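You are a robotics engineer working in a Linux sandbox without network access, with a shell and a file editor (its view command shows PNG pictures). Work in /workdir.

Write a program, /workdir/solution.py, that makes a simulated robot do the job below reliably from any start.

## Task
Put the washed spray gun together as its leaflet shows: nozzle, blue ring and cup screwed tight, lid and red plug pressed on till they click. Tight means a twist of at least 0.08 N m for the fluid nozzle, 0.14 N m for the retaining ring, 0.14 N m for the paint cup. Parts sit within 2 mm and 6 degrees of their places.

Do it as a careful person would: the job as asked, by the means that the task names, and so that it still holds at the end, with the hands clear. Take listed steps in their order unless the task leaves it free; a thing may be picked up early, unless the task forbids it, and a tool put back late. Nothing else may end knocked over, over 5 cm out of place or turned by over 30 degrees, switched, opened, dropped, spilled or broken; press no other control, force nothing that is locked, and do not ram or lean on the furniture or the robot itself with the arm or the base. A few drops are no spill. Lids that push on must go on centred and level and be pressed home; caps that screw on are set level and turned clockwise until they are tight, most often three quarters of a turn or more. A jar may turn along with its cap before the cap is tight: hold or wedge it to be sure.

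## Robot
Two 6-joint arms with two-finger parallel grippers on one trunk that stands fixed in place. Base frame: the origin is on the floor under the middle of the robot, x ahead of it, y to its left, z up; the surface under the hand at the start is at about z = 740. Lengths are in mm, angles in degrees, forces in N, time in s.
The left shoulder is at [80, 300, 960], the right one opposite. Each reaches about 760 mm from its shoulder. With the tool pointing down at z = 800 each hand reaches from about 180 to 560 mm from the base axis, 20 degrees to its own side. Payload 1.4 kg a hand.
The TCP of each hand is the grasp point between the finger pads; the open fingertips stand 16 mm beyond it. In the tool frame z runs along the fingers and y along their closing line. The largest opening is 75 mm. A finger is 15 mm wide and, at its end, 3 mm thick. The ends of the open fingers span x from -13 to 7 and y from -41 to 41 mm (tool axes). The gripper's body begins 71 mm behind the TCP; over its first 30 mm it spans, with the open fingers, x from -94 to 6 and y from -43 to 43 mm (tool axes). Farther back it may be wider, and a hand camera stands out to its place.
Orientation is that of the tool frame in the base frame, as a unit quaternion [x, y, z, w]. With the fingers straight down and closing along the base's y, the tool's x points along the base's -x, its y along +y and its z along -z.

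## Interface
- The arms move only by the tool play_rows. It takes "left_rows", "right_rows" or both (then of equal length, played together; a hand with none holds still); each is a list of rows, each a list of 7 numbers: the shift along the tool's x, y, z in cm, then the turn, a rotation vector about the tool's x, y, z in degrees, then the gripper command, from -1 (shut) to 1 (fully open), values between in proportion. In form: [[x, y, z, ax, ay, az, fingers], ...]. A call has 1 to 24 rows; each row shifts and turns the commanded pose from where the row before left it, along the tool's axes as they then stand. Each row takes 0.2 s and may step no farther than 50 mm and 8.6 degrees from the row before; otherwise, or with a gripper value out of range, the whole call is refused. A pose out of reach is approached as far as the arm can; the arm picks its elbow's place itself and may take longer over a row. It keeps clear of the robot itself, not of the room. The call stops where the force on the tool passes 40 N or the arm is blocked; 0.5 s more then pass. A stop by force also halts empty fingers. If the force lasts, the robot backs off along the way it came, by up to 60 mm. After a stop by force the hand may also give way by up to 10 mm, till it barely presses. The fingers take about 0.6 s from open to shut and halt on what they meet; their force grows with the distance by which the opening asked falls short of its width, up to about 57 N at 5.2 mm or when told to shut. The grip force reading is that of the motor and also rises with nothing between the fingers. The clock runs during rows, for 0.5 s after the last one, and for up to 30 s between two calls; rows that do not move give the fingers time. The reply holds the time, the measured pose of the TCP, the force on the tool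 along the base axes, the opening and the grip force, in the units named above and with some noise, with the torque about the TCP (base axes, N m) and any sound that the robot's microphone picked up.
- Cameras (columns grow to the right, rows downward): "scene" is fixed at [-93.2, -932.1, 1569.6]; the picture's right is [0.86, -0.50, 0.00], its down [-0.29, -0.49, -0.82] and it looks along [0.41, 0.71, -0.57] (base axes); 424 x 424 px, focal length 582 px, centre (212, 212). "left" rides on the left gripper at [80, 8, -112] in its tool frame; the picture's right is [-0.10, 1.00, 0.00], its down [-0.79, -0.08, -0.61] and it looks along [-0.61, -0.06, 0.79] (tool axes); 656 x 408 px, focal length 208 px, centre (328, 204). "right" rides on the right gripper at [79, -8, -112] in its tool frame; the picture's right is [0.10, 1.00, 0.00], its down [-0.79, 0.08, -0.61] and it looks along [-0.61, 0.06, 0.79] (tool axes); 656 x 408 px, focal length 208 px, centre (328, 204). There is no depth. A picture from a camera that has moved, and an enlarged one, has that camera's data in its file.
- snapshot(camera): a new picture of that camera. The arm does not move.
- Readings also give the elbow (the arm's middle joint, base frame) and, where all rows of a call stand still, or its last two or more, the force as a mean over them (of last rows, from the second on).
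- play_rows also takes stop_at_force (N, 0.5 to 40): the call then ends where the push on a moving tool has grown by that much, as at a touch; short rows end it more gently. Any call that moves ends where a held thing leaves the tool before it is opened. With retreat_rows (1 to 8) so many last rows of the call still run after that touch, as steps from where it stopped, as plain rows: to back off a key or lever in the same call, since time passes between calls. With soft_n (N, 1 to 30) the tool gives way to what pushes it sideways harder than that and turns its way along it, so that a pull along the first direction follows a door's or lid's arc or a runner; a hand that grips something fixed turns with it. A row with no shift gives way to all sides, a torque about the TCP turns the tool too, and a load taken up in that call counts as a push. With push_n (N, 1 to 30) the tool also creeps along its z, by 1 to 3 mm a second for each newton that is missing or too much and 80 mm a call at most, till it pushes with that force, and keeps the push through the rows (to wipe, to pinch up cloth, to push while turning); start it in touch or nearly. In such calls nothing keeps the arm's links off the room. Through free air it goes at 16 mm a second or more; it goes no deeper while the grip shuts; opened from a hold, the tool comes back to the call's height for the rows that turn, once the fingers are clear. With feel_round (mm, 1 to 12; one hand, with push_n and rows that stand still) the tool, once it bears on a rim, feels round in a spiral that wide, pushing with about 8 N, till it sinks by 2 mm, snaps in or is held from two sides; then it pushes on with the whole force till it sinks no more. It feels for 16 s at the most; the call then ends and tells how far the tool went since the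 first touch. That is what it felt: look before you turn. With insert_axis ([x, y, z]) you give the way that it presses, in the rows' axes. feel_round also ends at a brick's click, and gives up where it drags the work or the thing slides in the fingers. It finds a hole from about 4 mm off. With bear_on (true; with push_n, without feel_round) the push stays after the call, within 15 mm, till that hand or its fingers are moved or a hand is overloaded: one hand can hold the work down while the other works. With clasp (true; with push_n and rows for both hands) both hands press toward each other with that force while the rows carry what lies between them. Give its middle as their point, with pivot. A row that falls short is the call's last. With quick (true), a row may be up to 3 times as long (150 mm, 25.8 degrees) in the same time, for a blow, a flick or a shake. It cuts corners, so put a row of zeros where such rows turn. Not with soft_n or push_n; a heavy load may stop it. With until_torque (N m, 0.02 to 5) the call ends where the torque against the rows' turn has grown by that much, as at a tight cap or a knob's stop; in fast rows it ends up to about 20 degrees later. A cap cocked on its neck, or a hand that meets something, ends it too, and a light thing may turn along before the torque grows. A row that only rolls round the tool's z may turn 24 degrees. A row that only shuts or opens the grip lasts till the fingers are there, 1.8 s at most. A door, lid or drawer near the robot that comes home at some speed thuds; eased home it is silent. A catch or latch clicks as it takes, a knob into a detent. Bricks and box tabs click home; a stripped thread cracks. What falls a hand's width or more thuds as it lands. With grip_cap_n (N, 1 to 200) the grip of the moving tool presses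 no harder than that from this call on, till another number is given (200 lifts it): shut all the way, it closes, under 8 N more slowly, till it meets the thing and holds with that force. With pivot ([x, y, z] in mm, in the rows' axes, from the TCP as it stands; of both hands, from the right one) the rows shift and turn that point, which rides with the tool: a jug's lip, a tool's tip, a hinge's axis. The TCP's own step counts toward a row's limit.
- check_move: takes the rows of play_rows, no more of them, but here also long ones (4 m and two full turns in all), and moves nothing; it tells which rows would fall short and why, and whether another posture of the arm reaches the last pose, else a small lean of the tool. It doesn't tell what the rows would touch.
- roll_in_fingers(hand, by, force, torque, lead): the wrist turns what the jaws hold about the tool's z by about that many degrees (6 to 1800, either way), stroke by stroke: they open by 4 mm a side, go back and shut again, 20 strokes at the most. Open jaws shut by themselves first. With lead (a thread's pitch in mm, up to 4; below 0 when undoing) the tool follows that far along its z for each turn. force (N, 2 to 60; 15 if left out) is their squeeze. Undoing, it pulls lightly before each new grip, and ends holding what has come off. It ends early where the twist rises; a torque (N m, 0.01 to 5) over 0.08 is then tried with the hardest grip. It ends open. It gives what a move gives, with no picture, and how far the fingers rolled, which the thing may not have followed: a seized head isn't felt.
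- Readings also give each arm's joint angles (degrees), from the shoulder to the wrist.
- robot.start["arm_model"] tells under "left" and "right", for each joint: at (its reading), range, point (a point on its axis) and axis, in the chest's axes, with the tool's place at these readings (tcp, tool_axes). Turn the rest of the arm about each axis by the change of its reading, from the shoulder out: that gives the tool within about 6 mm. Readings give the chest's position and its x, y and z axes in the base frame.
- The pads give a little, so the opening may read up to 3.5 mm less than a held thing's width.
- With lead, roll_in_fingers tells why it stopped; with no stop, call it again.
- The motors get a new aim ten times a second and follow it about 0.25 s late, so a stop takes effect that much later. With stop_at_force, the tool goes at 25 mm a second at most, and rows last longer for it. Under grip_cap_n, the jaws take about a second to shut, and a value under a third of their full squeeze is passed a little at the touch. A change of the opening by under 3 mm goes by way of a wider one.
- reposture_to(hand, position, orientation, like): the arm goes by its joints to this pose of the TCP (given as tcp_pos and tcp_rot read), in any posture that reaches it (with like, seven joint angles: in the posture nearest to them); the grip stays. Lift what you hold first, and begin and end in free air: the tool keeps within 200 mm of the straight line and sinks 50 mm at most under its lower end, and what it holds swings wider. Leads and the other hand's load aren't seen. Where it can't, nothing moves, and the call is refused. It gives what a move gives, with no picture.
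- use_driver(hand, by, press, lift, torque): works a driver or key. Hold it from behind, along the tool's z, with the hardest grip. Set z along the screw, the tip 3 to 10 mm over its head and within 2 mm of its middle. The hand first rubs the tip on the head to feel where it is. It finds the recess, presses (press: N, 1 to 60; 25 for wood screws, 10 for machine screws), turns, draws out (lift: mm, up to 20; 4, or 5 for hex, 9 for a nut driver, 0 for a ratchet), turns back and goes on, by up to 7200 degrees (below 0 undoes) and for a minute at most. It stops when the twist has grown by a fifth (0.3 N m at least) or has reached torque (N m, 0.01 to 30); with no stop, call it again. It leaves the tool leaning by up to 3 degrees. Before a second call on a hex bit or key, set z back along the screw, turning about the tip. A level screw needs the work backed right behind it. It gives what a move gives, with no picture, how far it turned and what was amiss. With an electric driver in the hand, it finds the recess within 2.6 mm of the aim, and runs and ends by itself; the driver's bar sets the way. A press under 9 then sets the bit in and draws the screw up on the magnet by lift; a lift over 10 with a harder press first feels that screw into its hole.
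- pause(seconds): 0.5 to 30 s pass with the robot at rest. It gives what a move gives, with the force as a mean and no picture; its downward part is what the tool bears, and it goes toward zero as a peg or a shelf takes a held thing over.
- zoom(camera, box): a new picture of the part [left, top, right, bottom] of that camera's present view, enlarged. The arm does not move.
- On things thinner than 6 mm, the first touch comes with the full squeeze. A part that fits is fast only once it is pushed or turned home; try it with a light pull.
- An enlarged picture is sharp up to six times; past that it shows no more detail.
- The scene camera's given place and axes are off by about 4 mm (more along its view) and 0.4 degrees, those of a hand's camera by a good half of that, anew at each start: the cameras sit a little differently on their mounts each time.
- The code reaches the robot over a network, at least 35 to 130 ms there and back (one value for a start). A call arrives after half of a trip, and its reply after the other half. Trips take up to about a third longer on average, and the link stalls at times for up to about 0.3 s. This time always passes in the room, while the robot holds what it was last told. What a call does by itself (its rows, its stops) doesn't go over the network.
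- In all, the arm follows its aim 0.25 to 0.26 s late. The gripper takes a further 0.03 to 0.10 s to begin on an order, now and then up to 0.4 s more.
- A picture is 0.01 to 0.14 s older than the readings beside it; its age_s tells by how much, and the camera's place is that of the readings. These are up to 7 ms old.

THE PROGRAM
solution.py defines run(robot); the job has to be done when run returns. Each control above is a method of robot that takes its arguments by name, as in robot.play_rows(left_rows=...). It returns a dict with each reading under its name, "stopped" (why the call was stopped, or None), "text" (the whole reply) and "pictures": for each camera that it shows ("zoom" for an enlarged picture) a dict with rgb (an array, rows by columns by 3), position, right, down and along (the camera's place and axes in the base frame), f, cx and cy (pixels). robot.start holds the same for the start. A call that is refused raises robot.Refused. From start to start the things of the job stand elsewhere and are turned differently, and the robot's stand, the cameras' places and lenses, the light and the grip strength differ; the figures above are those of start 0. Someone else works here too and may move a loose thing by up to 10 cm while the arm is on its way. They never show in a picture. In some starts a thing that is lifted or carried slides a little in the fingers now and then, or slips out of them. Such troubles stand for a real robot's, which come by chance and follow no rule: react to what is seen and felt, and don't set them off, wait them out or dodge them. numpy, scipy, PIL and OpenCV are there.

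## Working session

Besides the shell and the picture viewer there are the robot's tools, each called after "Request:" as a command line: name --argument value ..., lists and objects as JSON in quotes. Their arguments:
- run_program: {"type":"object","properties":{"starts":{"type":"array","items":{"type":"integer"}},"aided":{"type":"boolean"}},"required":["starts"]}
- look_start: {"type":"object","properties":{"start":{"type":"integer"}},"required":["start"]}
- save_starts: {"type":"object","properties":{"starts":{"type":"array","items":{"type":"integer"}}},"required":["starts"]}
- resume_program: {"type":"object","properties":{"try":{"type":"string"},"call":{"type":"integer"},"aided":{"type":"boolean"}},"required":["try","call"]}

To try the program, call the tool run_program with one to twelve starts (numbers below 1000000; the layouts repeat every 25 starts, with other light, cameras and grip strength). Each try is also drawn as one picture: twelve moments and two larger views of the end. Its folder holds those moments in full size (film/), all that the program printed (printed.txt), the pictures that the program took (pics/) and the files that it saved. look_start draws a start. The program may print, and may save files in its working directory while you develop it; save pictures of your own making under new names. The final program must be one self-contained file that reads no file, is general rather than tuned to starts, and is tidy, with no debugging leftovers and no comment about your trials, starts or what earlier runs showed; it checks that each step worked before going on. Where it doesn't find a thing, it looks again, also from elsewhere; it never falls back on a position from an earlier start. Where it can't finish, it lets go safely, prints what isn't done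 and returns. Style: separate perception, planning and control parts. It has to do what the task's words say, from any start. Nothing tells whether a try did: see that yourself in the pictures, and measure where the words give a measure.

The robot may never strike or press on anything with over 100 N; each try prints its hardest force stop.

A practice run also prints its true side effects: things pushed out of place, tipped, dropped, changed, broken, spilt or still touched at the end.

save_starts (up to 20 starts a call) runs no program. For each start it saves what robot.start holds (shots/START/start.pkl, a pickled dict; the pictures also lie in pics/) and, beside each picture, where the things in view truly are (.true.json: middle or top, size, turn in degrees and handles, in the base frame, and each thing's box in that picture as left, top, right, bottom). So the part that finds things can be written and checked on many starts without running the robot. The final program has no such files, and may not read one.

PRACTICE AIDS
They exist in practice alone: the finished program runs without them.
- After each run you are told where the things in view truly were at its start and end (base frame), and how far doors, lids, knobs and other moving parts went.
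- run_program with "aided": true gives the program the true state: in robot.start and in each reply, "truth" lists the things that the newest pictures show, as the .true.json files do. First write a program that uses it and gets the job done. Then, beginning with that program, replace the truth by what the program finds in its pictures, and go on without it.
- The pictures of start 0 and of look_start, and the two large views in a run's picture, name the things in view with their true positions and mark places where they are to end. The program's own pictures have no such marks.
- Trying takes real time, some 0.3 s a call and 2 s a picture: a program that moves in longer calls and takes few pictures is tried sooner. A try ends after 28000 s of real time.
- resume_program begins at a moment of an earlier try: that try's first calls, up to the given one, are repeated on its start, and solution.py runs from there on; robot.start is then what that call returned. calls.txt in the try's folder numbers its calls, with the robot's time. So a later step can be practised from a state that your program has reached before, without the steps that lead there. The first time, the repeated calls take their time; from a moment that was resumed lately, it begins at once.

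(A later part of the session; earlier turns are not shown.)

```bash
cd /workdir && cat src/e_parts.py src/f_survey.py src/g_close.py src/h_bench.py
```

```text
# =====================================================================================
# The spray gun and its parts
# =====================================================================================

def hexagon_edges(across_flats, height):
    """Edges of a hexagonal prism with two of its corners on the x axis."""
    angles = np.radians(np.arange(0, 420, 60))
    corners = np.c_[np.cos(angles), np.sin(angles)] * across_flats / np.sqrt(3)
    level = [[[*corners[i], z], [*corners[i + 1], z]] for i in range(6) for z in (0, height)]
    return np.array(level + [[[*corner, 0], [*corner, height]] for corner in corners[:6]])


def horn_edges(foot, top, half_width, low, high):
    """Edges of two horns on the x axis; foot and top are their spans along it."""
    edges = []
    for s in (1, -1):
        for y in (half_width, -half_width):
            edges += [[(s * a, y, low), (s * b, y, high)] for a, b in zip(foot, top)]
            edges.append([(s * x, y, high) for x in top])
        edges += [[(s * x, half_width, high), (s * x, -half_width, high)] for x in top]
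    return np.array(edges, float)


@dataclass
class Blob:
    """The bulk of a thing as it looks from afar: a drum or tube of one colour."""
    colour: str
    radius: float
    low: float
    high: float
    hole: float = 0.0


# The two places on the gun that take parts; heights count from their tops.
HEAD = Shape([(0, -43), (14, -43), (18, -34.8), (18, -22.5), (16.8, -20.7), (7, -20.7), (7, -9.5), (5.8, -8.1), (3.7, -8.1), (3.7, -2), (3, 0), (0, 0)],
             rims=(2, 3, 4, 7, 10), plain=(1, 8))
INLET = Shape([(0, -30.5), (10.5, -30.5), (10.5, -12.2), (6.9, -12.2), (6.9, -2), (6.2, 0), (5.1, 0), (4.6, -0.5), (4.6, -14), (0, -14)],
              rims=(1, 2, 5, 6))
HEAD_BLOB, INLET_BLOB = Blob("steel", 15, -70, -18), Blob("yellow", 8, -32, -6)
HEAD_HEIGHT = 181.0                 # of the gun on its stand
INLET_FROM_HEAD = (85.0, -52.5)     # how far aside and how much higher


@dataclass(eq=False)
class Part:
    """A loose part. Heights on it count from its lowest point, heights on the gun from the top of its place."""
    name: str
    shape: Shape
    blob: Blob
    place: str
    width: float        # where the fingers take it
    pinch: float        # the height of the fingers' lowest corner on it
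    squeeze: float      # N
    entry: float        # where it first meets what it goes on or into
    rest: float         # how far it can be lowered
    seat: float         # where it ends
    fit: str = "set"    # set, screw or press
    torque: float = 0.0                 # N m; well over what makes it tight, since friction blurs the reading
    holder: tuple = ()                  # how high it stands in its holder, and the height of that holder

    @property
    def feet(self):
        """The heights above the table at which it may stand."""
        return [*self.holder[:1], 0.0]

    @property
    def by_flats(self):
        return self.shape.period == 60

    @property
    def lined_up(self):
        """Whether it has to stand in line with the gun."""
        return self.shape.period == 180


PARTS = {part.name: part for part in (      # in the leaflet's order
    Part("gasket", Shape([(7.3, 0), (16.5, 0), (16.5, 3.6), (16.1, 4), (8.1, 4), (7.3, 3.2)], rims=(1, 3, 4)),
         Blob("white", 15, 0, 4, hole=8), "head", width=33, pinch=-2.5, squeeze=8, entry=-8, rest=-17.5, seat=-20.7, holder=(16, 8)),
    Part("baffle", Shape([(7.5, 0), (16.5, 0), (16.5, 8.2), (16.1, 8.6), (8, 8.6), (7.5, 8.1)], rims=(1, 3, 4)),
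         Blob("black", 15, 0, 8), "head", width=33, pinch=1.8, squeeze=15, entry=-8, rest=-16.7, seat=-16.7),
    Part("nozzle", Shape([(0, 0), (9.4, 0), (9.4, 10), (8.5, 10), (8.5, 12), (1.25, 19.6), (1.25, 22.4), (0, 22.4)],
                         rims=(3, 6), lines=hexagon_edges(19, 10), period=60, plain=(1,)),
         Blob("steel", 8, 2, 14), "head", width=19, pinch=2.5, squeeze=20, entry=0, rest=-5, seat=-8.1, fit="screw", torque=0.3),
    Part("air cap", Shape([(2.1, 0), (16.5, 0), (16.5, 3), (14.3, 3), (14.3, 21), (12, 25), (2.1, 25)], rims=(1, 2, 5, 6), soft=(4,),
                          lines=horn_edges((7.3, 13.4), (10.9, 13.2), 3.4, 25, 35.2), period=180,
                          blocks=(((8.3, -3.4, 25), (13.2, 3.4, 35.2)), ((-13.2, -3.4, 25), (-8.3, 3.4, 35.2)))),
         Blob("yellow", 13, 2, 25), "head", width=28.6, pinch=6, squeeze=15, entry=4, rest=-8.1, seat=-8.1),
    Part("ring", Shape([(18.5, 0), (21.1, 0), (22, 0.9), (22, 18.1), (19.35, 24), (14.8, 24), (14.8, 21), (18.5, 21)], rims=(2, 4, 5), soft=(3,)),
         Blob("blue", 20, 2, 22), "head", width=44, pinch=4, squeeze=20, entry=6, rest=-21, seat=-25, fit="screw", torque=0.42),
    Part("filter", Shape([(0, 0), (2.9, 0), (4.25, 2), (4.25, 10.7), (6, 10.7), (6, 26), (4.5, 28), (0, 28)], rims=(4, 6), soft=(1, 2)),
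         Blob("yellow", 5, 12, 27), "inlet", width=12, pinch=14, squeeze=10, entry=0, rest=-10.7, seat=-10.7, holder=(11, 22)),
    Part("cup", Shape([(9, 0), (11, 0), (11, 14), (25, 32), (25, 85), (23.7, 85), (23.7, 32), (9, 14)], rims=(1, 4, 5), soft=(3,)),
         Blob("steel", 23, 35, 83), "inlet", width=50, pinch=45, squeeze=20, entry=0, rest=-9, seat=-12.2, fit="screw", torque=0.42, holder=(8, 22)),
    Part("strainer", Shape([(0, 0), (20, 0), (21.5, 2), (21.5, 12), (25, 12), (25, 21), (18.9, 21), (18.9, 2), (0, 2)], rims=(2, 4, 5, 6)),
         Blob("green", 24, 8, 20, hole=17), "inlet", width=50, pinch=13.5, squeeze=12, entry=72.8, rest=60.8, seat=60.8),
    Part("lid", Shape([(25.5, 0), (28.5, 0), (28.5, 15.9), (26, 18.5), (7, 18.5), (7, 22), (3.9, 22), (3, 21), (3, 15), (25.5, 15)],
                      rims=(1, 2, 3, 4, 5, 6)),
         Blob("black", 26, 0, 17), "inlet", width=57, pinch=3, squeeze=25, entry=81.8, rest=67.8, seat=66.4, fit="press"),
    Part("plug", Shape([(0, 0), (1.8, 0), (3.05, 1.5), (3.05, 6), (7, 6), (7, 16.3), (5.5, 18), (0, 18)], rims=(4, 6), soft=(2,)),
         Blob("red", 6, 7, 17), "inlet", width=14, pinch=8, squeeze=20, entry=88.4, rest=83.4, seat=82.4, fit="press", holder=(6, 12)),
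)}


# =====================================================================================
# Perception: where things stand on the table
# =====================================================================================

COLOURS = {     # usual tones and their spread
    "white": ((0.0, -0.04, 0.7), (0.05, 0.06, 0.25)),
    "black": ((-0.03, 0.02, -0.8), (0.06, 0.06, 0.35)),
    "steel": ((-0.04, -0.03, -0.25), (0.07, 0.09, 0.45)),
    "yellow": ((0.2, -0.95, -0.4), (0.1, 0.3, 0.5)),
    "blue": ((-0.65, 0.45, -0.9), (0.3, 0.2, 0.6)),
    "green": ((-0.65, -0.4, -0.4), (0.25, 0.15, 0.5)),
    "red": ((0.95, -0.12, -0.35), (0.3, 0.15, 0.4)),
}
WOOD = ((0.18, -0.3, -0.05), (0.08, 0.12, 0.35))


def colour_shares(view, palette, names):
    """For each named colour and each pixel, how surely it has that colour; 'table' names the bare table."""
    colours = cv2.GaussianBlur(palette.tones(view), (0, 0), float(np.clip(view.f / 500, 0.6, 1.5)))

    def likeness(usual, spread):
        return np.exp(-0.5 * (((colours - np.float32(usual)) / np.float32(spread)) ** 2).sum(2))

    bare, wood = likeness(palette.table + [0, 0, -0.1], (0.05, 0.05, 0.25)), likeness(*WOOD)
    likes = [None if name == "table" else likeness(*COLOURS[name]) for name in names]
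    return [bare / (bare + 0.05) if like is None else like / (like + bare + wood + 0.05) for like in likes]


class Volume:
    """The space over the table in cells, each with the share of the views that see each colour through it."""

    def __init__(self, views, palettes, table, names, grid, height):
        self.grid, self.table = grid, table
        self.heights = np.arange(grid.cell / 2, height, grid.cell)
        sums = np.zeros((len(names) + 1, len(self.heights), *grid.shape), np.float32)
        for view in views:
            free = np.float32(~hand_mask(view, 4))
            images = [free * share for share in colour_shares(view, palettes[view.hand], names)] + [free]
            nearness = np.float32(view.f / 208 * 300 ** 2 / (((grid.places - view.camera.p[:2]) ** 2).sum(2) + (view.camera.p[2] - table) ** 2))
            for first in range(0, len(images), 4):
                group = np.dstack(images[first:first + 4])
                for n, height in enumerate(self.heights):
                    laid = grid.lay(view, group, table + height).reshape(*grid.shape, -1)
                    sums[first:first + 4, n] += np.moveaxis(laid, 2, 0) * nearness
        self.seen = sums[-1]
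        self.shares = dict(zip(names, sums[:-1] / (self.seen + 0.1)))

    def slab(self, colour, low, high):
        layers = np.abs(self.heights - (low + high) / 2) <= max(high - low, self.grid.cell) / 2
        return self.shares[colour][layers].mean(0) if layers.any() else np.zeros(self.grid.shape, np.float32)

    def blob_scores(self, blob, foot):
        """How well a blob of one colour, and no more of that colour round it, fits at each cell, with its foot at this height."""
        size = int((blob.radius + 14) / self.grid.cell)
        offsets = (np.indices((2 * size + 1,) * 2) - size) * self.grid.cell
        radii, quarters = np.hypot(*offsets), np.round(np.arctan2(*offsets) / (np.pi / 2)) % 4

        def mean(slab, where):
            return cv2.filter2D(slab, -1, where / where.sum())

        body = (radii >= blob.hole) & (radii <= blob.radius)
        shell = (radii > blob.radius + 6) & (radii < blob.radius + 14)
        slab = self.slab(blob.colour, foot + blob.low, foot + blob.high)
        above = self.slab(blob.colour, foot + blob.high + 8, foot + blob.high + 20)
        around = [mean(slab, shell & (quarters == n)) for n in range(4)] + [mean(above, body)]
        return mean(slab, body) - 0.5 * np.mean(around, 0) - 0.5 * np.max(around, 0)

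    def candidates(self, blob, feet, taken=False, count=4):
        """The likeliest places of a blob's foot, as (score, place), the best first. taken: cells that something else explains."""
        scores = np.array([self.blob_scores(blob, foot) for foot in feet])
        best, found = scores.max(0) - 0.3 * taken, []
        for _ in range(count):
            cell = np.unravel_index(best.argmax(), best.shape)
            apart = np.linalg.norm(self.grid.places - self.grid.places[cell], axis=2)
            weights = np.maximum(best - best[cell] + 0.1 * abs(best[cell]) + 1e-6, 0) * (apart < 8)
            place = np.tensordot(weights, self.grid.places) / weights.sum()
            found.append((float(best[cell]), np.array([*place, self.table + feet[scores[:, cell[0], cell[1]].argmax()]])))
            best[apart < blob.radius + 10] = -1
        return found

    def gun_candidates(self, count=4):
        """The likeliest tops of the gun's head and inlet, as (score, head, inlet), the best first."""
        aside, higher = INLET_FROM_HEAD
        feet, found = HEAD_HEIGHT + np.arange(-6, 7, 3.0), []
        columns = self.blob_scores(HEAD_BLOB, HEAD_HEIGHT)
        for score, inlet in self.candidates(INLET_BLOB, feet + higher, count=2 * count):
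            ring = np.abs(np.linalg.norm(self.grid.places - inlet[:2], axis=2) - aside) < 5
            cell = np.unravel_index(np.where(ring, columns, -1).argmax(), ring.shape)
            head = np.array([*self.grid.places[cell], self.table + HEAD_HEIGHT])
            found.append((score + columns[cell], head, np.array([*inlet[:2], head[2] + higher])))
        return sorted(found, key=lambda entry: -entry[0])[:count]

    def hidden(self):
        """The cells through which hardly any view sees the bare table."""
        return (self.shares["table"] < 0.15) & (self.seen > 0.5)

    def covered(self, obstacles, margin, heights=(10,)):
        """The cells over which, at one of these heights, an obstacle is within the margin."""
        cells = np.zeros(self.grid.shape, bool)
        for obstacle, height in itertools.product(obstacles, heights):
            points = np.dstack([self.grid.places, np.full(self.grid.shape, self.table + height)]).reshape(-1, 3)
            cells |= Room([obstacle]).distance(points).reshape(self.grid.shape) < margin
        return cells

    def guesses(self, parts, taken):
        """For each part, the places where it may stand, the likeliest first. taken: cells that something else explains."""
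        hidden = np.pad(np.uint8(self.hidden()[1]), 20, mode="edge")
        large = cv2.dilate(cv2.erode(hidden, np.ones((27, 27), np.uint8)), np.ones((39, 39), np.uint8))[20:-20, 20:-20] > 0
        taken, found = taken | large, {}
        for part in sorted(parts, key=lambda p: (p.blob.colour == "steel", -p.blob.radius)):
            found[part.name] = [place for _, place in self.candidates(part.blob, part.feet, taken)]
            taken = taken | (np.linalg.norm(self.grid.places - found[part.name][0][:2], axis=2) < part.shape.radius + 3)
        return found

    def clutter(self, explained, holders):
        """Boxes round whatever else hides the table from all sides. Those round these holders get their heights."""
        hidden = self.hidden()
        footprint = cv2.morphologyEx(np.uint8(hidden[1] & ~explained), cv2.MORPH_OPEN, np.ones((3, 3), np.uint8))
        count, labels = cv2.connectedComponents(footprint)
        boxes = []
        for cells in (labels == n for n in range(1, count)):
            middle, size, yaw = cv2.minAreaRect(np.float32(self.grid.places[cells]))
            known = [h.shape.top for h in holders if np.linalg.norm(self.grid.places[cells] - h.pose.p[:2], axis=1).min() < 25]
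            height = max(known, default=min(30, self.grid.cell * np.cumprod(hidden[:, cells].mean(1) > 0.5).sum()))
            if cells.sum() >= 20 and np.prod(size) < 2 * cells.sum() * self.grid.cell ** 2:
                x, y = np.array(size) / 2 + 2
                boxes.append(block(upright([*middle, self.table], yaw), (-x, x), (-y, y), (0, height)))
        return boxes


def find_boards(points, table):
    """Slabs round the flat things, such as leaflets, on which many of these points lie."""
    points, boards = points[points[:, 2] > table + 10], []
    chance = np.random.default_rng(0)
    while len(points) > 25:
        trios = points[chance.integers(len(points), size=(300, 3))]
        normals = unit(np.cross(trios[:, 1] - trios[:, 0], trios[:, 2] - trios[:, 0]) + 1e-9)
        near = np.abs(normals @ points.T - (normals * trios[:, 0]).sum(1)[:, None]) < 3
        on = near[near.sum(1).argmax()]
        groups = connected_components(np.linalg.norm(points[on, None] - points[on], axis=2) < 70)[1]
        on[on] = groups == np.bincount(groups).argmax()
        if on.sum() < 25:
            break
        middle = points[on].mean(0)
        normal = np.linalg.svd(points[on] - middle, full_matrices=False)[2][2]
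        level = unit(np.cross(UP, normal))
        frame = Pose(middle, np.array([level, np.cross(normal, level), normal]).T)
        local = frame.into(points[on])
        low, high = local.min(0) - [15, 30, 2], local.max(0) + [15, 30, 2]
        boards.append(block(frame, *zip(low, high)))
        points = points[Room(boards[-1:]).distance(points) > 10]
    return boards


# =====================================================================================
# Perception: close looks
# =====================================================================================

FAIR_SUPPORT = 0.42     # the share of an outline that has to lie on edges


def colour_match(view, palette, part, body, others):
    """The share of the part's bulk that has its colour."""
    blob, angles = part.blob, np.radians(np.arange(0, 360, 20))
    points = body.pose.out([(r * np.cos(a), r * np.sin(a), z) for a in angles
                            for r in np.linspace(max(blob.hole, blob.radius / 2), blob.radius, 3) for z in np.linspace(blob.low, blob.high, 4)])
    points = points[in_sight(view, points, others)]
    if len(points) < 10:
        return 0.0
    return float(sample(colour_shares(view, palette, [blob.colour])[0], view.project(points)[0][None]).mean())


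def disc(place, radius, height):
    return Body(Shape([(0, 0), (radius, 0), (radius, height), (0, height)], rims=()), upright(place))


def variants(body, yaws=(), tilts=(), about=None):
    """The body, and the same turned by these yaws (if they would show) or tilted about an axis."""
    turns = [UP * yaw for yaw in yaws if body.shape.period] + [about * tilt for tilt in tilts]
    return [body] + [body.turned(by) for by in turns if by.any()]


def spot_part(view, palette, part, guess, span, table, others):
    """The fit of the part where it stands within the span of the guess; or None."""
    if part.holder and guess.pose.p[2] > table + part.holder[0] / 2:
        others = others + [disc([*guess.pose.p[:2], table], 40, part.holder[1])]
    body = search([view], variants(guess, np.arange(0, part.shape.period, 7.5)), (span, span, 0), others)
    fit = refine([view], body, [2, 2, 1, 0, 0, 5], others)
    good = fit.support > FAIR_SUPPORT and fit.count > 60 and colour_match(view, palette, part, fit.body, others) > 0.25
    return fit if good else None


def spot_place(views, shape, guess):
    """A place on the gun, from views on both sides of it."""
    body = search(views, [Body(shape, upright(guess))], (16, 16, 10))
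    fits = [refine([view], search([view], [body], (2, 2, 2)), [1, 1, 1, 0, 0, 0]) for view in views]
    middles = np.array([fit.body.middle for fit in fits])
    rays = unit(middles - [view.camera.p for view in views])
    firm = np.eye(3) - 0.97 * rays[:, :, None] * rays[:, None]
    middle = np.linalg.solve(firm.sum(0), (firm @ middles[..., None]).sum(0))[:, 0]
    return Fit(Body(shape, upright(middle - shape.middle)), min(fit.support for fit in fits), min(fit.count for fit in fits))


def anchor(view, place, span, others):
    """Shifts the view, across its line of sight, so that it shows the place where that is known to be. Returns the shift, or None."""
    ray = unit(place.middle - view.camera.p)
    across = np.eye(3) - np.outer(ray, ray)
    found = search([view], [place], (span,) * 3, others)
    fit = refine([view], Body(place.shape, place.pose.shifted(across @ (found.pose.p - place.pose.p))), [1, 1, 1, 0, 0, 0], others, reach=1.0)
    if fit.support < FAIR_SUPPORT or fit.count < 40:
        return None
    shift = across @ (place.pose.p - fit.body.pose.p)
    view.camera, view.tool = view.camera.shifted(shift), view.tool.shifted(shift)
    return shift


def relate(views, trials, spans, others):
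    """Fits a part that is about as one of the trial bodies, most likely as the first."""
    fits = [refine(views, body, [2, 2, 2, 3, 3, 5], others, reach=2.0) for body in (trials[0], search(views, trials, spans, others))]
    return fits[1] if fits[1].support > fits[0].support + 0.03 else fits[0]


# =====================================================================================
# Perception: what is known of the bench
# =====================================================================================

class Bench:
    def __init__(self, table):
        self.table = table      # its height
        self.palettes = {}      # of each hand's camera
        self.places = {}        # the gun's head and inlet
        self.loose = {}         # parts on the table
        self.fitted = {}        # parts on the gun
        self.holders = {}       # of the parts that came in one
        self.boards, self.clutter = [], []

    @property
    def gun(self):
        """The frame at the top of the head, with x toward the handle."""
        head, inlet = (self.places[name].pose.p for name in ("head", "inlet"))
        return upright(head, bearing(head - inlet))

    def over_place(self, part, height):
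        return self.places[part.place].pose.p + height * UP

    def stack(self, place, without=None):
        """A place on the gun with the parts that are on it."""
        base = self.places[place]
        on_it = [body for name, body in self.fitted.items() if PARTS[name].place == place and name != without]
        return Body(Stack([Body(b.shape, base.pose.inverse() @ b.pose) for b in [base] + on_it]), base.pose)

    def bearings(self, part, body):
        """How far a body is aside of the part's place, how high over it, and how much it is tilted."""
        offset = body.pose.p - self.over_place(part, 0)
        return np.hypot(*offset[:2]), offset[2], angle_between(body.axis, UP)

    def out_of_line(self, body):
        """The turn that would bring a body in line with the gun."""
        return wrap(bearing(self.gun.R[:, 0]) - body.yaw, 180)

    def bodies(self, without=None):
        return [body for name, body in {**self.loose, **self.fitted}.items() if name != without]

    def obstacles(self, without=None):
        table = block(upright([0, 0, self.table]), (200, 1500), (-1500, 1500), (-60, 0))
        gun = gun_obstacles(self.gun) if self.places else []
        return [table] + gun + self.boards + self.clutter + [body_obstacle(b) for b in self.bodies(without) + list(self.holders.values())]
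```

```bash
cd /workdir && cat src/k_plan.py
```

```text
# =====================================================================================
# Planning: what is in the way
# =====================================================================================

@dataclass
class Obstacle:
    """A box, or with `round` a cylinder about its z, grown by `pad`."""
    pose: Pose
    half: tuple
    pad: float = 0.0
    round: bool = False


def rod(a, b, radius):
    along = unit(np.subtract(b, a) + 1e-6)
    across = unit(np.cross(along, [0.6, 0.48, 0.64]))
    axes = np.array([across, np.cross(along, across), along]).T
    return Obstacle(Pose(np.add(a, b) / 2, axes), (0, 0, np.linalg.norm(np.subtract(b, a)) / 2), radius)


def drum(frame, radius, low, high):
    return Obstacle(frame @ upright([0, 0, (low + high) / 2]), (radius, radius, (high - low) / 2), round=True)


def block(frame, x, y, z):
    return Obstacle(frame @ upright(np.mean([x, y, z], axis=1)), np.ptp([x, y, z], axis=1) / 2)


class Room:
    """A set of obstacles that tells the distance to the nearest."""

    def __init__(self, obstacles):
        self.places = np.array([o.pose.p for o in obstacles])[:, None]
        self.axes = np.array([o.pose.R for o in obstacles])
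        self.halves = np.array([o.half for o in obstacles], float)[:, None]
        self.pads = np.array([o.pad for o in obstacles])[:, None]
        self.round = np.array([o.round for o in obstacles])

    def distance(self, points):
        local = np.abs((points - self.places) @ self.axes)
        local[self.round, :, 0] = np.hypot(local[self.round, :, 0], local[self.round, :, 1])
        local[self.round, :, 1] = 0
        beyond = local - self.halves
        return (np.linalg.norm(np.maximum(beyond, 0), axis=2) + np.minimum(beyond.max(2), 0) - self.pads).min(0)


def gun_obstacles(gun):
    """gun: the frame at the top of the head, with x toward the handle."""
    aside, height = INLET_FROM_HEAD
    inlet = gun @ upright([-aside, 0, height])
    handle = gun @ Pose(np.array([71.5, 0, -112.5]), turn([0, 14.4, 0]))
    rods = [((128, 0, -125), (148, 0, -130), 8), ((15, 0, -52), (92, 0, -65), 10), ((-15, 0, -76), (-aside, 0, -76), 11),
            ((0, -28, -103), (0, 28, -103), 11)]
    return ([drum(gun, 7, -21, 0), drum(gun, 18, -145, -20.7), drum(inlet, 7, -13, 0), drum(inlet, 11, -35, -12),
             block(handle, (-59, 59), (-12, 12), (-16, 16)),
             block(gun, (50, 90), (-28, 28), (-181, -96)), block(gun, (-32, 112), (-42, 42), (-181, -174))]
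            + [rod(gun.out(a), gun.out(b), radius) for a, b, radius in rods])


def body_obstacle(body):
    return drum(body.pose, body.shape.radius, body.shape.bottom, body.shape.top)


CAMERA_BALL = (np.array([84.0, 0.0, -118.0]), 25.0)


def arm_obstacles(arm, q):
    """One arm as it stands in the way of the other, with the berth that the robot keeps between them."""
    tool, joints = arm.model.tool(q), arm.model.joints(q)
    wide = arm.opening / 2
    solids = [rod(joints[1], joints[2], 50), rod(joints[2], joints[3], 45), rod(joints[3], joints[4], 42),
              rod(joints[4], tool.out([-44, 0, -110]), 42), block(tool, (-94, 8), (-wide - 40, wide + 40), (-101, -50)),
              block(tool, (-60, 7), (-wide - 25, wide + 25), (-50, -20)), block(tool, (-25, 7), (-wide - 10, wide + 10), (-20, 16)),
              rod(tool.out([0, 0, -120]), tool.out(CAMERA_BALL[0]), CAMERA_BALL[1])]
    return [replace(solid, pad=solid.pad + 25) for solid in solids]


def strung(a, b, count):
    return np.linspace(np.array(a, float), np.array(b, float), count)


def finger_points(opening):
    """Points on the edges of the fingers, in the tool frame."""
    edges = [strung(a, b, 5) for solid in hand_solids(opening)[:4] for a, b in zip(solid[:4], solid[4:])]
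    return np.vstack(edges)


def bulk_balls(model, q):
    """Balls that cover the arm and the hand, but for the fingers."""
    tool, joints = model.tool(q), model.joints(q)
    plate = [(x, y, -85) for x in (-80, -44, -8) for y in (-31, 0, 31)]
    groups = [(tool.out(plate), 22), (tool.out(strung((10, 0, -120), (60, 0, -120), 3)), 18), (tool.out([CAMERA_BALL[0]]), CAMERA_BALL[1]),
              (strung(tool.out([-44, 0, -120]), joints[4], 3), 40), (strung(joints[4], joints[3], 3), 42), (strung(joints[3], joints[2], 7), 45)]
    return np.vstack([g for g, _ in groups]), np.concatenate([np.full(len(g), radius) for g, radius in groups])


def load_points(body):
    """Points round a held body, in its pose's parent frame."""
    angles = np.radians(np.arange(0, 360, 30))
    heights = np.linspace(0, body.shape.top, 4)
    return body.pose.out([(body.shape.radius * np.cos(a), body.shape.radius * np.sin(a), z) for a in angles for z in heights])


# =====================================================================================
# Planning: grasps, viewpoints and paths
# =====================================================================================

FINGER_GAP = 6.0        # between each open finger and the part, where there is room
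LEANS = range(10, 56, 5)


@dataclass
class Grasp:
    take: float         # the heading of the hand where it takes the part
    lean: float
    opening: float
    lift: np.ndarray    # the way from there into free air
    put: float = 0.0    # its heading at the gun
    span: tuple = ()    # the headings that it can have there


def grasp_pose(part, foot, heading, lean):
    """The tool's pose that holds the part, whose lowest point is at foot, between the fingertips."""
    axes = tool_axes(heading, lean)
    ahead = np.clip(7 * np.cos(lean * RAD) - 0.15 * lean, 0, 5)
    return Pose(foot + part.pinch * UP - ahead * level_way(heading) - axes @ FINGER_CORNER, axes)


class Planner:
    """Judges the poses of one arm among obstacles."""
    BERTH = 16.0        # kept on the way

    def __init__(self, arm, obstacles):
        self.arm, self.model, self.room = arm, arm.model, Room(obstacles)
        self.shoulder = arm.chain.shoulder

    def angles(self, pose):
        """Joint angles for a pose, or None."""
        facing = bearing(pose.p - self.shoulder)
        q = self.model.motor_angles(pose, np.array([-facing, 25, 90, 30, 90, 0.0]))
        return q if q is not None and self.arm.chain.margin(q) > 3 and self.model.bend(q) > 32 else None

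    def clearances(self, q, opening, load=None, graze=0.0):
        """How far the fingers, with what they hold, and the rest of the arm stay from everything.

        The fingers count as `graze` higher than they are, where they are meant to come near what is below.
        """
        tool = self.model.tool(q)
        tips = finger_points(opening) if load is None else np.vstack([finger_points(opening), load_points(load)])
        centres, radii = bulk_balls(self.model, q)
        gaps = self.room.distance(np.vstack([tool.out(tips) + graze * UP, centres]))
        return gaps[:len(tips)].min(), (gaps[len(tips):] - radii).min()

    def clearance(self, q):
        return min(self.clearances(q, self.arm.opening, self.arm.load))

    def cost(self, pose, opening, tip_room=6.0):
        """Low for a pose well within reach and well clear; infinite for one that cannot be had."""
        q = self.angles(pose)
        if q is None:
            return np.inf
        tips, bulk = self.clearances(q, opening, graze=4.0)
        if tips < tip_room / 3 or bulk < 4:
            return np.inf
        tight = [1 - self.arm.chain.margin(q) / 20, 1 - (self.model.bend(q) - 32) / 30, 1 - tips / tip_room, 1 - bulk / 25]
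        return float((np.maximum(tight, 0) ** 2).sum())

    def facing(self, point):
        return bearing(point - self.shoulder)

    def is_free(self, start, goal):
        """Whether the straight way between two postures keeps its berth, or near its ends what they have."""
        tools = [self.arm.chain.pose(q) for q in (start, goal)]
        length = np.linalg.norm(tools[1].p - tools[0].p) + 3 * np.abs(goal - start).max()
        first, last = (min(gap, 0.7 * gap) for gap in map(self.clearance, (start, goal)))
        return all(self.clearance(start + t * (goal - start)) >= min(self.BERTH, first + 0.06 * t * length, last + 0.06 * (1 - t) * length)
                   for t in np.linspace(0, 1, int(length / 20) + 3)[1:-1])

    def path(self, goal):
        """Joint angles to pass on a free way to the goal, ending with it; or None."""
        start = self.arm.q
        if self.clearance(goal) < 1:
            return None
        if self.is_free(start, goal):
            return [goal]
        exits, entries = ([end] + [q for q in self.retreats(end) if self.is_free(end, q)] for end in (start, goal))
        ways = [[a, *between, b] for a in exits for b in entries for between in ([], [self.rest_angles()])]
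        for way in sorted(ways, key=lambda w: np.abs(np.diff([start, *w, goal], axis=0)).max(1).sum()):
            if all(self.is_free(a, b) for a, b in zip(way, way[1:])):
                return [q for q in way if q is not start and q is not goal] + [goal]
        return None

    def retreats(self, q):
        """Postures in free air above and behind this one."""
        tool = self.model.tool(q)
        back = -level_way(self.facing(tool.p))
        shifts = [UP * up + back * far for up, far in ((50, 0), (110, 20), (180, 60), (20, 80), (100, 130), (260, 100))]
        return [q for q in (self.angles(tool.shifted(shift)) for shift in shifts) if q is not None and self.clearance(q) > self.BERTH]

    def rest_angles(self):
        side = SIDE[self.arm.hand]
        return self.angles(Pose(np.array([300, side * 340, 1000.0]), tool_axes(side * 5, 30)))

    def blockage(self, eye, body):
        """Zero where the eye has a free sight of the body; it grows as obstacles come between."""
        way = unit(eye - body.middle)
        line = strung(body.middle + way * (body.shape.reach + 20), eye - way * 50, 20)
        return max(0.0, 1 - self.room.distance(line).min() / min(body.shape.radius + 6, 20))

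    def viewpoint(self, point, headings, elevations, distances, dislike):
        """Joint angles from which the camera sees the point below its fingers, or None. dislike: a cost for each place of the camera."""
        best, best_cost = None, np.inf
        for heading, elevation, distance in itertools.product(headings, elevations, distances):
            eye = point - distance * (level_way(heading) * np.cos(elevation * RAD) - UP * np.sin(elevation * RAD))
            for below in (22, 32, 12):
                cost = dislike(eye) + distance / 500 + abs(below - 22) / 100
                if cost < best_cost:
                    axes = tool_axes(heading, 52.4 - elevation + below)
                    pose = Pose(eye - axes @ self.model.mount().p, axes)
                    cost += self.cost(pose, self.arm.opening, tip_room=40)
                    if cost < best_cost:
                        best, best_cost = pose, cost
        return None if best is None else self.angles(best)

    def turning_span(self, part, foot, lean, rise):
        """The widest run of headings in which the hand can hold the part at this place and rise from it, and the cost of each."""
        headings = self.facing(foot) + np.arange(-70, 71, 10)
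        poses = [grasp_pose(part, foot, heading, lean) for heading in headings]
        costs = np.array([np.inf if self.angles(pose.shifted(rise * UP)) is None else self.cost(pose, part.width + 2 * FINGER_GAP) for pose in poses])
        runs = [list(run) for good, run in itertools.groupby(range(len(costs)), lambda n: costs[n] < 0.45) if good]
        run = max(runs, key=len, default=[])
        return headings[run], costs[run]

    def best_turning(self, part, foot, rise):
        """The lean at which the hand can turn the part farthest at this place, and the lowest and highest heading; or None."""
        spans = [(lean, self.turning_span(part, foot, lean, rise)[0]) for lean in LEANS]
        lean, span = max(spans, key=lambda pair: min(len(pair[1]), 14) - abs(pair[0] - 28) / 15)
        return (lean, span[0], span[-1]) if len(span) > 3 else None

    def takes(self, part, body, lean, gap):
        """The ways to take the part at this lean and lift it clear, as (cost, grasp)."""
        foot, opening, facing = body.pose.p, part.width + 2 * gap, self.facing(body.pose.p)
        for aside in wrap(body.yaw - facing, 60) + np.array([-60, 0, 60]) if part.by_flats else np.arange(-90, 91, 10):
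            pose = grasp_pose(part, foot, facing + aside, lean)
            cost = self.cost(pose, opening) + ((lean - 30) / 50) ** 2 + (aside / 200) ** 2
            for slant in (0.0, 0.6) if np.isfinite(cost) else ():
                lift = (part.shape.top - part.pinch + 25) * (UP - slant * level_way(facing + aside))
                worst = max(self.cost(pose.shifted(lift * share), opening) for share in (0.5, 1))
                if np.isfinite(worst):
                    yield cost + worst / 2 + slant / 4, Grasp(facing + aside, lean, opening, lift)
                    break

    def grasp(self, part, body, seat, rise, yaw, gap):
        """The best way to take the part and bring it to a seat, or None. yaw: how it should stand there, or None."""
        best, best_cost = None, np.inf
        for lean in LEANS:
            takes = list(self.takes(part, body, lean, gap))
            span, costs = self.turning_span(part, seat, lean, rise) if takes else ((), ())
            if len(span) < (3 if part.fit == "screw" else 1):
                continue
            middle = (span[0] + span[-1]) / 2
            for cost, grasp in takes:
                wanted = middle if yaw is None else middle + wrap(grasp.take + yaw - body.yaw - middle, 180)
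                put = float(np.clip(wanted, span[0], span[-1]))
                cost += np.interp(put, span, costs) + ((put - middle) / 70) ** 2 + (put != wanted) + max(0, 1 - np.ptp(span) / 70)
                if cost < best_cost:
                    best, best_cost = replace(grasp, put=put, span=(span[0], span[-1])), cost
        return best
```

```bash
cd /workdir && cat src/m_control.py src/n_scout.py
```

```text
# =====================================================================================
# Control: one arm
# =====================================================================================

class Trouble(Exception):
    """A step did not go as it should."""


def blend(a, b, t):
    return Pose(a.p + t * (b.p - a.p), turn(t * rotvec(b.R @ a.R.T)) @ a.R)


def eased(count):
    """Shares of a way, one for each row, that start and end gently."""
    speeds = np.minimum(1.0, np.minimum(np.arange(1, count + 1), np.arange(count, 0, -1)) / 2.5)
    return np.cumsum(speeds) / speeds.sum()


class Arm:
    """Moves one hand in true coordinates, and takes its pictures."""
    FULL_OPENING = 75.0
    FRICTION = np.array([0.06, 0.17, 0.1, 0.2, 0.15, 0.22])     # how far each joint trails its aim
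    STRAY_STEP = 1.4

    def __init__(self, robot, hand):
        self.robot, self.hand = robot, hand
        self.model = ArmModel(robot.start, hand)
        self.chain = self.model.chain
        self.q, self.slack = self.chain.at.copy(), np.zeros(6)
        self.read(robot.start)
        self.aim = self.q.copy()            # the joint angles that the last command asks for
        self.doubt = 1.0                    # how unsure that is, as a share of the scatter of one move
        self.grip = 2 * self.opening / self.FULL_OPENING - 1
        self.load = None                    # the held body, in the tool's frame
        self.load_width = 0.0
        self.heard = []

    def read(self, reply):
        read = Pose(np.array(reply[self.hand + "_tcp_pos"]), Rotation.from_quat(reply[self.hand + "_tcp_rot"]).as_matrix())
        coarse = np.array(reply[self.hand + "_joint angles"])[Chain.USED]
        q = self.chain.solve(read, coarse)
        self.moved_to(coarse if q is None else q)
        self.opening = reply[self.hand + "_opening"]
        self.force = np.array(reply[self.hand + "_force"])
        self.torque = np.array(reply[self.hand + "_wrist_torque"])

    def moved_to(self, q):
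        """Each link trails its motor within the joint's play."""
        self.slack = np.clip(self.slack - (q - self.q) / ArmModel.PRIOR[9], -1, 1)
        self.q = q

    @property
    def tool(self):
        return self.model.tool(self.q, self.slack)

    @property
    def held(self):
        return Body(self.load.shape, self.tool @ self.load.pose)

    @held.setter
    def held(self, body):
        self.load = Body(body.shape, self.tool.inverse() @ body.pose)

    def paced(self, aims):
        """The same way with more rows where the joints stray fast from their readings, since they lag there."""
        corners = np.array([self.aim, *aims])
        strays = np.abs(np.diff([self.model.errors(q) for q in corners], axis=0)).max(1, initial=0)
        return [q for a, b, stray in zip(corners, corners[1:], strays) for q in np.linspace(a, b, int(stray / self.STRAY_STEP) + 2)[1:]]

    def play(self, aims, rest=0, **options):
        """Commands these joint angles, a row each, and then rows that stand still. Returns why it stopped short, or None."""
        aims = self.paced(aims) + [None] * rest
        for first in range(0, len(aims), 24):
            rows, before = [], self.chain.pose(self.aim)
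            for q in aims[first:first + 24]:
                row = np.zeros(6)
                if q is not None:       # the robot takes shifts to a tenth of a millimetre
                    step = before.inverse() @ self.chain.pose(q)
                    row = np.round(np.r_[step.p / 10, rotvec(step.R)], 2)
                    before, self.aim = before @ Pose(10 * row[:3], turn(row[3:])), q
                rows.append([*row.tolist(), float(np.clip(self.grip, -1, 1))])
            reply = self.robot.play_rows(**{self.hand + "_rows": rows}, **options)
            self.read(reply)
            self.heard += [reply["heard"]] if reply.get("heard") else []
            stopped = reply["stopped"] or next((line for line in reply["text"].splitlines() if "out of reach" in line), None)
            exact = self.chain.solve(before, self.aim)
            if stopped or exact is None:
                self.aim, self.doubt = self.q.copy(), 2.0
            else:
                self.aim = exact
            if self.load and self.opening < self.load_width / 2:
                self.load = None
                raise Trouble("the part slipped out of the fingers")
            if stopped:
                return stopped
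        return None

    def learn(self, expected, way):
        """Where the joints come to rest in free air tells what the command truly asks for."""
        self.doubt += 0.04 + np.abs(way).max() / 40
        gain = self.doubt / (1 + self.doubt)
        self.aim, self.doubt = self.aim + gain * (self.q - expected), self.doubt * (1 - gain)

    def joint_rows(self, start, goal, step=40.0, swing=7.5):
        for count in range(1, 200):
            aims = [start + t * (goal - start) for t in eased(count)]
            poses = [self.chain.pose(q) for q in [start] + aims]
            if all(np.linalg.norm(b.p - a.p) <= step and np.linalg.norm(rotvec(b.R @ a.R.T)) <= swing
                   for a, b in zip(poses, poses[1:])):
                return aims

    def go_joints(self, path, rest=0):
        """A move through free air by way of these joint angles."""
        way = path[-1] - ([self.q] + path)[-2]
        corners = [self.aim] + path[:-1] + [path[-1] + np.sign(way) * self.FRICTION]
        stopped = self.play([q for a, b in zip(corners, corners[1:]) for q in self.joint_rows(a, b)], rest)
        if not stopped:
            self.learn(path[-1], way)
        return stopped

    def angles_for(self, goal, guess=None):
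        """The motor angles for a true pose that is approached from where the arm stands."""
        q = self.model.motor_angles(goal, self.q if guess is None else guess, self.slack)
        if q is None or self.chain.margin(q) < 1.5:
            raise Trouble("a pose is out of reach")
        slack = np.where(np.abs(q - self.q) > 0.03, -np.sign(q - self.q), self.slack)
        return q + self.model.errors(q, self.slack) - self.model.errors(q, slack)

    def follow(self, poses, start=None, free=True, rest=0, **options):
        """Takes the tool through true poses, a row each, leading each joint by its friction."""
        aims, first = [], self.q if start is None else self.angles_for(start)
        before = first
        for pose in poses:
            q = self.angles_for(pose, before)
            aims.append(q + np.clip(4 * (q - before) / max(np.abs(q - before).max(), 0.2), -1, 1) * self.FRICTION)
            before = q
        stopped = self.play(aims, rest, **options)
        if free and not stopped:
            self.learn(before, before - first)
        return stopped

    def go_line(self, goal, speed=100.0, start=None, **options):
        """A straight move at about this speed (mm a second)."""
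        start = start or self.tool
        count = max(np.linalg.norm(goal.p - start.p) / (0.2 * speed), np.linalg.norm(rotvec(goal.R @ start.R.T)) / 6)
        return self.follow([blend(start, goal, t) for t in eased(int(np.ceil(count + 1.5)))], start, **options)

    def feel_way(self, goal, force=15.0):
        """A slow straight move that gives up where it meets something. Friction alone can stop it once."""
        if all(self.go_line(goal, 25, stop_at_force=force) for _ in range(3)):
            raise Trouble("something is in the hand's way")

    def go_round(self, start, point, angle, sink=0.0, step=6.0, **options):
        """Turns the tool from the start pose about the upright through a point, sinking as it goes."""
        shares = eased(int(np.ceil(abs(angle) / step + 1.5)))
        return self.follow([start.turned(UP * angle * t, point).shifted(-UP * sink * t) for t in shares], start, **options)

    def settle(self, goal, point=FINGER_CORNER, across=0.6, height=1.0, tries=10):
        """Brings a point of the tool to its place in the goal pose; each move scatters, so it may take several. Returns the miss."""
        for _ in range(tries):
            miss = goal.out(point) - self.tool.out(point)
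            there = np.hypot(*miss[:2]) < across and abs(miss[2]) < height and np.linalg.norm(rotvec(goal.R @ self.tool.R.T)) < 1
            if there or self.force[2] > 10 and miss[2] < 0:
                break
            self.go_line(goal, 25) if np.linalg.norm(miss) > 4 else self.follow([goal])
        return goal.out(point) - self.tool.out(point)

    def set_opening(self, opening):
        self.grip, self.load = float(np.clip(2 * opening / self.FULL_OPENING - 1, -1, 1)), None
        self.play([], rest=2, grip_cap_n=200)

    def squeeze(self, force):
        self.grip = -1.0
        self.play([], rest=2, grip_cap_n=force)

    def grip_part(self, part, force):
        self.squeeze(force)
        if not -4.5 < self.opening - part.width < 3.5:
            raise Trouble(f"the fingers did not get the {part.name}")

    def take(self, part, body):
        """Shuts the fingers on a part, which they draw to their middle."""
        self.grip_part(part, part.squeeze)
        local = self.tool.inverse() @ body.pose
        self.load, self.load_width = Body(body.shape, local.shifted(-local.p * [0, 1, 0])), self.opening

    def picture(self, box=None):
        """A view from the hand's camera, enlarged to the box if one is given."""
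        if box is None:
            picture = self.robot.snapshot(camera=self.hand)["pictures"][self.hand]
        else:
            picture = self.robot.zoom(camera=self.hand, box=[int(round(v)) for v in box])["pictures"]["zoom"]
        q = self.chain.solve(camera_pose(picture) @ self.model.given_mount.inverse(), self.q)
        if q is not None:
            self.moved_to(q)
        return self.view(picture)

    def view(self, picture):
        tool = self.tool
        return View(np.asarray(picture["rgb"]), picture["f"], np.array([picture["cx"], picture["cy"]]) - 0.5, self.hand,
                    self.q.copy(), self.slack.copy(), self.opening, tool, tool @ self.model.mount())

    def wide_view(self):
        """What the camera would take in as it stands, without a new picture."""
        return self.view(self.robot.start["pictures"][self.hand])

    def picture_of(self, point, radius):
        """An enlarged view of the ball round a point."""
        wide = self.wide_view()
        height, width = wide.rgb.shape[:2]
        ball = point + radius * np.vstack([wide.camera.R.T, -wide.camera.R.T])
        pixels = wide.project(ball)[0]
        low, high = pixels.min(0), pixels.max(0)
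        half = np.array([width, height]) / 2 * np.clip(((high - low) / [width, height]).max(), 1 / 6, 0.98)
        middle = np.clip((low + high) / 2, half, [width, height] - half)
        return self.picture([*(middle - half), *(middle + half)])


class Mover:
    """Takes the two arms from place to place without touching anything."""

    def __init__(self, robot, bench):
        self.arms = [Arm(robot, hand) for hand in HANDS]
        self.bench = bench

    def other(self, arm):
        return self.arms[1 - self.arms.index(arm)]

    def nearest_first(self, point):
        return sorted(self.arms, key=lambda arm: np.linalg.norm(point - arm.chain.shoulder))

    def planner(self, arm, without=None):
        other = self.other(arm)
        load = [body_obstacle(other.held)] if other.load else []
        return Planner(arm, self.bench.obstacles(without) + arm_obstacles(other, other.q) + load)

    def travel(self, arm, goal):
        """Takes the arm on a free way to a pose or to joint angles."""
        planner = self.planner(arm)
        q = planner.angles(goal) if isinstance(goal, Pose) else goal
        path = None if q is None else planner.path(q)
        if path is None:
            raise Trouble("there is no free way")
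        if arm.go_joints(path):
            raise Trouble("a move was stopped")

    def rest(self, arm):
        arm.model.trim = np.zeros(3)
        q = self.planner(arm).rest_angles()
        if np.abs(q - arm.q).max() > 3:
            self.travel(arm, q)


# =====================================================================================
# Control: looking round
# =====================================================================================

SWEEP = (       # poses of the left hand, mirrored for the right: x, y, z, heading, lean, roll
    (330, 300, 960, -10, 45, 0), (370, 150, 1030, -25, 55, 50), (290, 130, 940, -5, 50, -50), (330, 140, 960, -5, 0, 0),
    (400, 60, 990, -10, 20, 0), (340, 80, 1040, -45, 45, 0), (490, 170, 970, -5, 15, 0), (540, 260, 1010, 0, 55, 25),
    (480, 340, 1000, -30, 40, -40), (450, 400, 1020, -35, 60, -20), (380, 270, 950, -50, 20, 20), (280, 250, 1060, 15, 40, -30))


class Scout:
    """Moves the cameras about to find things, and keeps the bench up to date."""

    def __init__(self, mover, bench):
        self.mover, self.bench = mover, bench
        self.anchors = {}       # for a hand and a place on the gun: the joint angles and the trim at its last good look

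    def sweep(self, shift=np.zeros(3)):
        """Pictures of the bench from all round."""
        views = []
        for arm in self.mover.arms:
            side = SIDE[arm.hand]
            arm.set_opening(arm.FULL_OPENING)
            for x, y, z, heading, lean, roll in SWEEP:
                planner = self.mover.planner(arm)
                q = planner.angles(Pose((np.array([x, y, z]) + shift) * [1, side, 1], tool_axes(side * heading, lean, side * roll)))
                path = planner.path(q) if q is not None and planner.clearance(q) > 10 else None
                if path and not arm.go_joints(path, rest=2):
                    views.append(arm.picture())
            self.mover.rest(arm)
        return views

    def calibrate(self, views):
        """Learns from the views where the hands truly are, how the table lies and what stands tall on it."""
        bench, models = self.bench, {arm.hand: arm.model for arm in self.mover.arms}
        sightings = match_tracks(views)
        if len(sightings) < 500:
            raise Trouble("the pictures show too little to go by")
        points = firm_points(views, sightings, *calibrate(models, views, sightings))
        bench.palettes = {hand: Palette([view for view in views if view.hand == hand], bench.table) for hand in HANDS}
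        stand, bench.table = levelling(fit_table(views, bench.palettes, bench.table), np.array([450.0, 0.0]))
        for model in models.values():
            model.stand = stand
        for view in views:
            view.tool, view.camera = stand @ view.tool, stand @ view.camera
        bench.boards = find_boards(stand.out(points), bench.table)

    def survey(self, shift=np.zeros(3)):
        """Finds the gun, if it is not yet known, and all that stands on the table."""
        bench, views = self.bench, self.sweep(shift)
        if not bench.palettes:
            self.calibrate(views)
        volume = Volume(views, bench.palettes, bench.table, [*COLOURS, "table"], Grid(3), 190)
        if not bench.places:
            self.find_gun(volume)
        self.find_parts(volume)

    def find_gun(self, volume):
        shapes, (aside, higher) = {"head": HEAD, "inlet": INLET}, INLET_FROM_HEAD
        for _, *guesses in volume.gun_candidates():
            self.bench.places = {name: Body(shape, upright(guess)) for (name, shape), guess in zip(shapes.items(), guesses)}
            middle = np.mean(guesses, 0) - 15 * UP
            if all(self.aim_camera(arm, middle, (-10, 0, 10), (25, 35)) for arm in self.mover.arms):
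                fits = {name: spot_place([arm.picture_of(body.middle, 42) for arm in self.mover.arms], body.shape, body.pose.p)
                        for name, body in self.bench.places.items()}
                apart = fits["inlet"].body.pose.p - fits["head"].body.pose.p
                if min(fit.support for fit in fits.values()) > FAIR_SUPPORT and np.hypot(np.hypot(*apart[:2]) - aside, apart[2] - higher) < 4:
                    self.bench.places = {name: fit.body for name, fit in fits.items()}
                    return
        self.bench.places = {}
        raise Trouble("the gun is not to be seen")

    def find_parts(self, volume):
        bench = self.bench
        fixed = volume.covered(gun_obstacles(bench.gun), 8) | volume.covered(bench.boards, 12, range(10, 300, 20)) | (volume.seen[1] < 0.5)
        guesses = volume.guesses([part for name, part in PARTS.items() if name not in bench.fitted], fixed)
        bench.loose = {name: Body(PARTS[name].shape, upright(places[0])) for name, places in guesses.items()}
        for name in sorted(guesses, key=lambda name: -guesses[name][0][1]):
            self.find_part(PARTS[name], guesses[name], 10 + PARTS[name].shape.radius / 2)
        standing = [body_obstacle(body) for name, body in bench.loose.items() if name not in bench.holders]
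        bench.clutter = volume.clutter(fixed | volume.covered(standing, 8, (4,)), bench.holders.values())

    def find_part(self, part, guesses, span):
        """Looks closely at each guess in turn, from two sides if need be. Returns whether the part is at one."""
        bench = self.bench
        bench.loose.pop(part.name, None)
        for guess, elsewhere in itertools.product(guesses, (False, True)):
            trials = [Body(part.shape, upright([*guess[:2], bench.table + foot])) for foot in part.feet]
            view = self.view_of(trials[0], span, elsewhere)
            fits = [view and self.spot(view, part, trial, span) for trial in trials]
            if any(fits):
                fit = max(filter(None, fits), key=lambda fit: fit.support + 0.05 * (fit is fits[0]))
                bench.loose[part.name] = fit.body
                if part.holder and fit is fits[0]:
                    bench.holders[part.name] = disc([*fit.body.pose.p[:2], bench.table], 15, part.holder[1])
                return True
        return False

    def spot(self, view, part, guess, span):
        return spot_part(view, self.bench.palettes[view.hand], part, guess, span, self.bench.table, self.bench.bodies(part.name))

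    def all_in_place(self, point):
        """Whether the loose parts near a point still stand where they stood."""
        near = [(name, body) for name, body in self.bench.loose.items() if np.linalg.norm(body.pose.p - point) < 200]
        return all(self.find_part(PARTS[name], [body.pose.p], 6) for name, body in near)

    def aim_camera(self, arm, point, asides, elevations, dislike=lambda eye: 0.0):
        """Sets a camera on a point, from about the side of its shoulder. Returns whether that could be done."""
        planner = self.mover.planner(arm)
        q = planner.viewpoint(point, planner.facing(point) + np.array(asides), elevations, (240, 280, 330), dislike)
        path = None if q is None else planner.path(q)
        return path is not None and (np.abs(q - arm.q).max() < 3 or not arm.go_joints(path))

    def view_of(self, body, span, elsewhere):
        """An enlarged view of a body on the table, or None. elsewhere: not from where the camera stands."""
        arm = self.mover.nearest_first(body.middle)[0]
        sight, wide, radius = Planner(arm, self.bench.obstacles()), arm.wide_view(), body.shape.reach + span
        line = body.middle - wide.camera.p
        ball = body.middle + radius * np.vstack([np.eye(3), -np.eye(3)])
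        fine = np.linalg.norm(line) < 360 and 25 < angle_between(line, -UP) < 62 and in_sight(wide, ball).all()
        if elsewhere or not fine or sight.blockage(wide.camera.p, body) > 0:
            def dislike(eye):
                return 2 * sight.blockage(eye, body) + elsewhere * (angle_between(body.middle - eye, line) < 25)
            self.mover.rest(self.mover.other(arm))
            if not self.aim_camera(arm, body.middle, (0, -20, 20, -40, 40), (45, 58), dislike):
                return None
        return arm.picture_of(body.middle, radius)

    def post_watcher(self, arm, point, apart=60):
        """Sets the other hand's camera where it sees the point from the side of this one's."""
        watcher, facing = self.mover.other(arm), bearing(point - arm.wide_view().camera.p)

        def dislike(eye):
            return ((abs(wrap(bearing(point - eye) - facing)) - apart) / 30) ** 2
        if watcher.opening > 10:
            watcher.set_opening(4)
        if not self.aim_camera(watcher, point, range(-50, 51, 10), (20, 30), dislike):
            raise Trouble("the other hand finds no place to look from")

    def views_at_gun(self, arm, part, body):
        """Views from both hands of a body at the part's place, set right by that place; and what may hide the body."""
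        place = self.bench.stack(part.place, part.name)
        beside = [self.bench.stack(name) for name in self.bench.places if name != part.place]
        heights = [b.pose.p[2] + z for b in (place, body) for z in (b.shape.bottom, b.shape.top)]
        middle = np.array([*place.pose.p[:2], (min(heights) + max(heights)) / 2])
        views = []
        for looker in (arm, self.mover.other(arm)):
            view, other = looker.picture_of(middle, np.ptp(heights) / 2 + 14), self.mover.other(looker)
            view.foreign = (other.tool, other.opening)
            self.set_right(looker, view, part.place, place, beside + [Body(body.shape, body.pose.shifted(1.5 * UP))])
            views.append(view)
        return views, beside + [place]

    def set_right(self, arm, view, name, place, others):
        """Trims an arm, and its view, by a place on the gun; the less the arm has moved since it last saw that, the less it can be off."""
        last_q, trim = self.anchors.get((arm.hand, name), (None, np.zeros(3)))
        view.camera, view.tool = (pose.shifted(trim - arm.model.trim) for pose in (view.camera, view.tool))
        moved = np.inf if last_q is None else np.abs(arm.q - last_q).max()
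        shift = anchor(view, place, min(2 + moved / 12, 6), others) if moved > 0.2 else None
        if shift is not None:
            trim = trim + shift
            self.anchors[arm.hand, name] = arm.q, trim
        arm.model.trim = trim

    def find_held(self, arm, part):
        """Finds how the held part stands at the gun, and so how it lies in the fingers."""
        for apart in (None, 40, 80):
            if apart:
                self.post_watcher(arm, arm.held.pose.p, apart)
            views, others = self.views_at_gun(arm, part, arm.held)
            fit = relate(views, variants(arm.held, (-6, 6), (-24, -16, -8, 8, 16, 24), arm.tool.R[:, 1]), (10, 10, 12), others)
            if fit.support > FAIR_SUPPORT:
                arm.held = fit.body
                return
        raise Trouble(f"the {part.name} is not to be seen in the fingers")

    def find_fitted(self, arm, part, apart=60):
        """The part as it stands free on the gun, or None."""
        body = self.bench.fitted[part.name]
        self.post_watcher(arm, body.middle, apart)
        views, others = self.views_at_gun(arm, part, body)
        fit = relate(views, variants(body, np.arange(0, part.shape.period, 7.5)), (3, 3, part.entry - part.seat + 2), others)
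        return fit.body if fit.support > FAIR_SUPPORT else None
```

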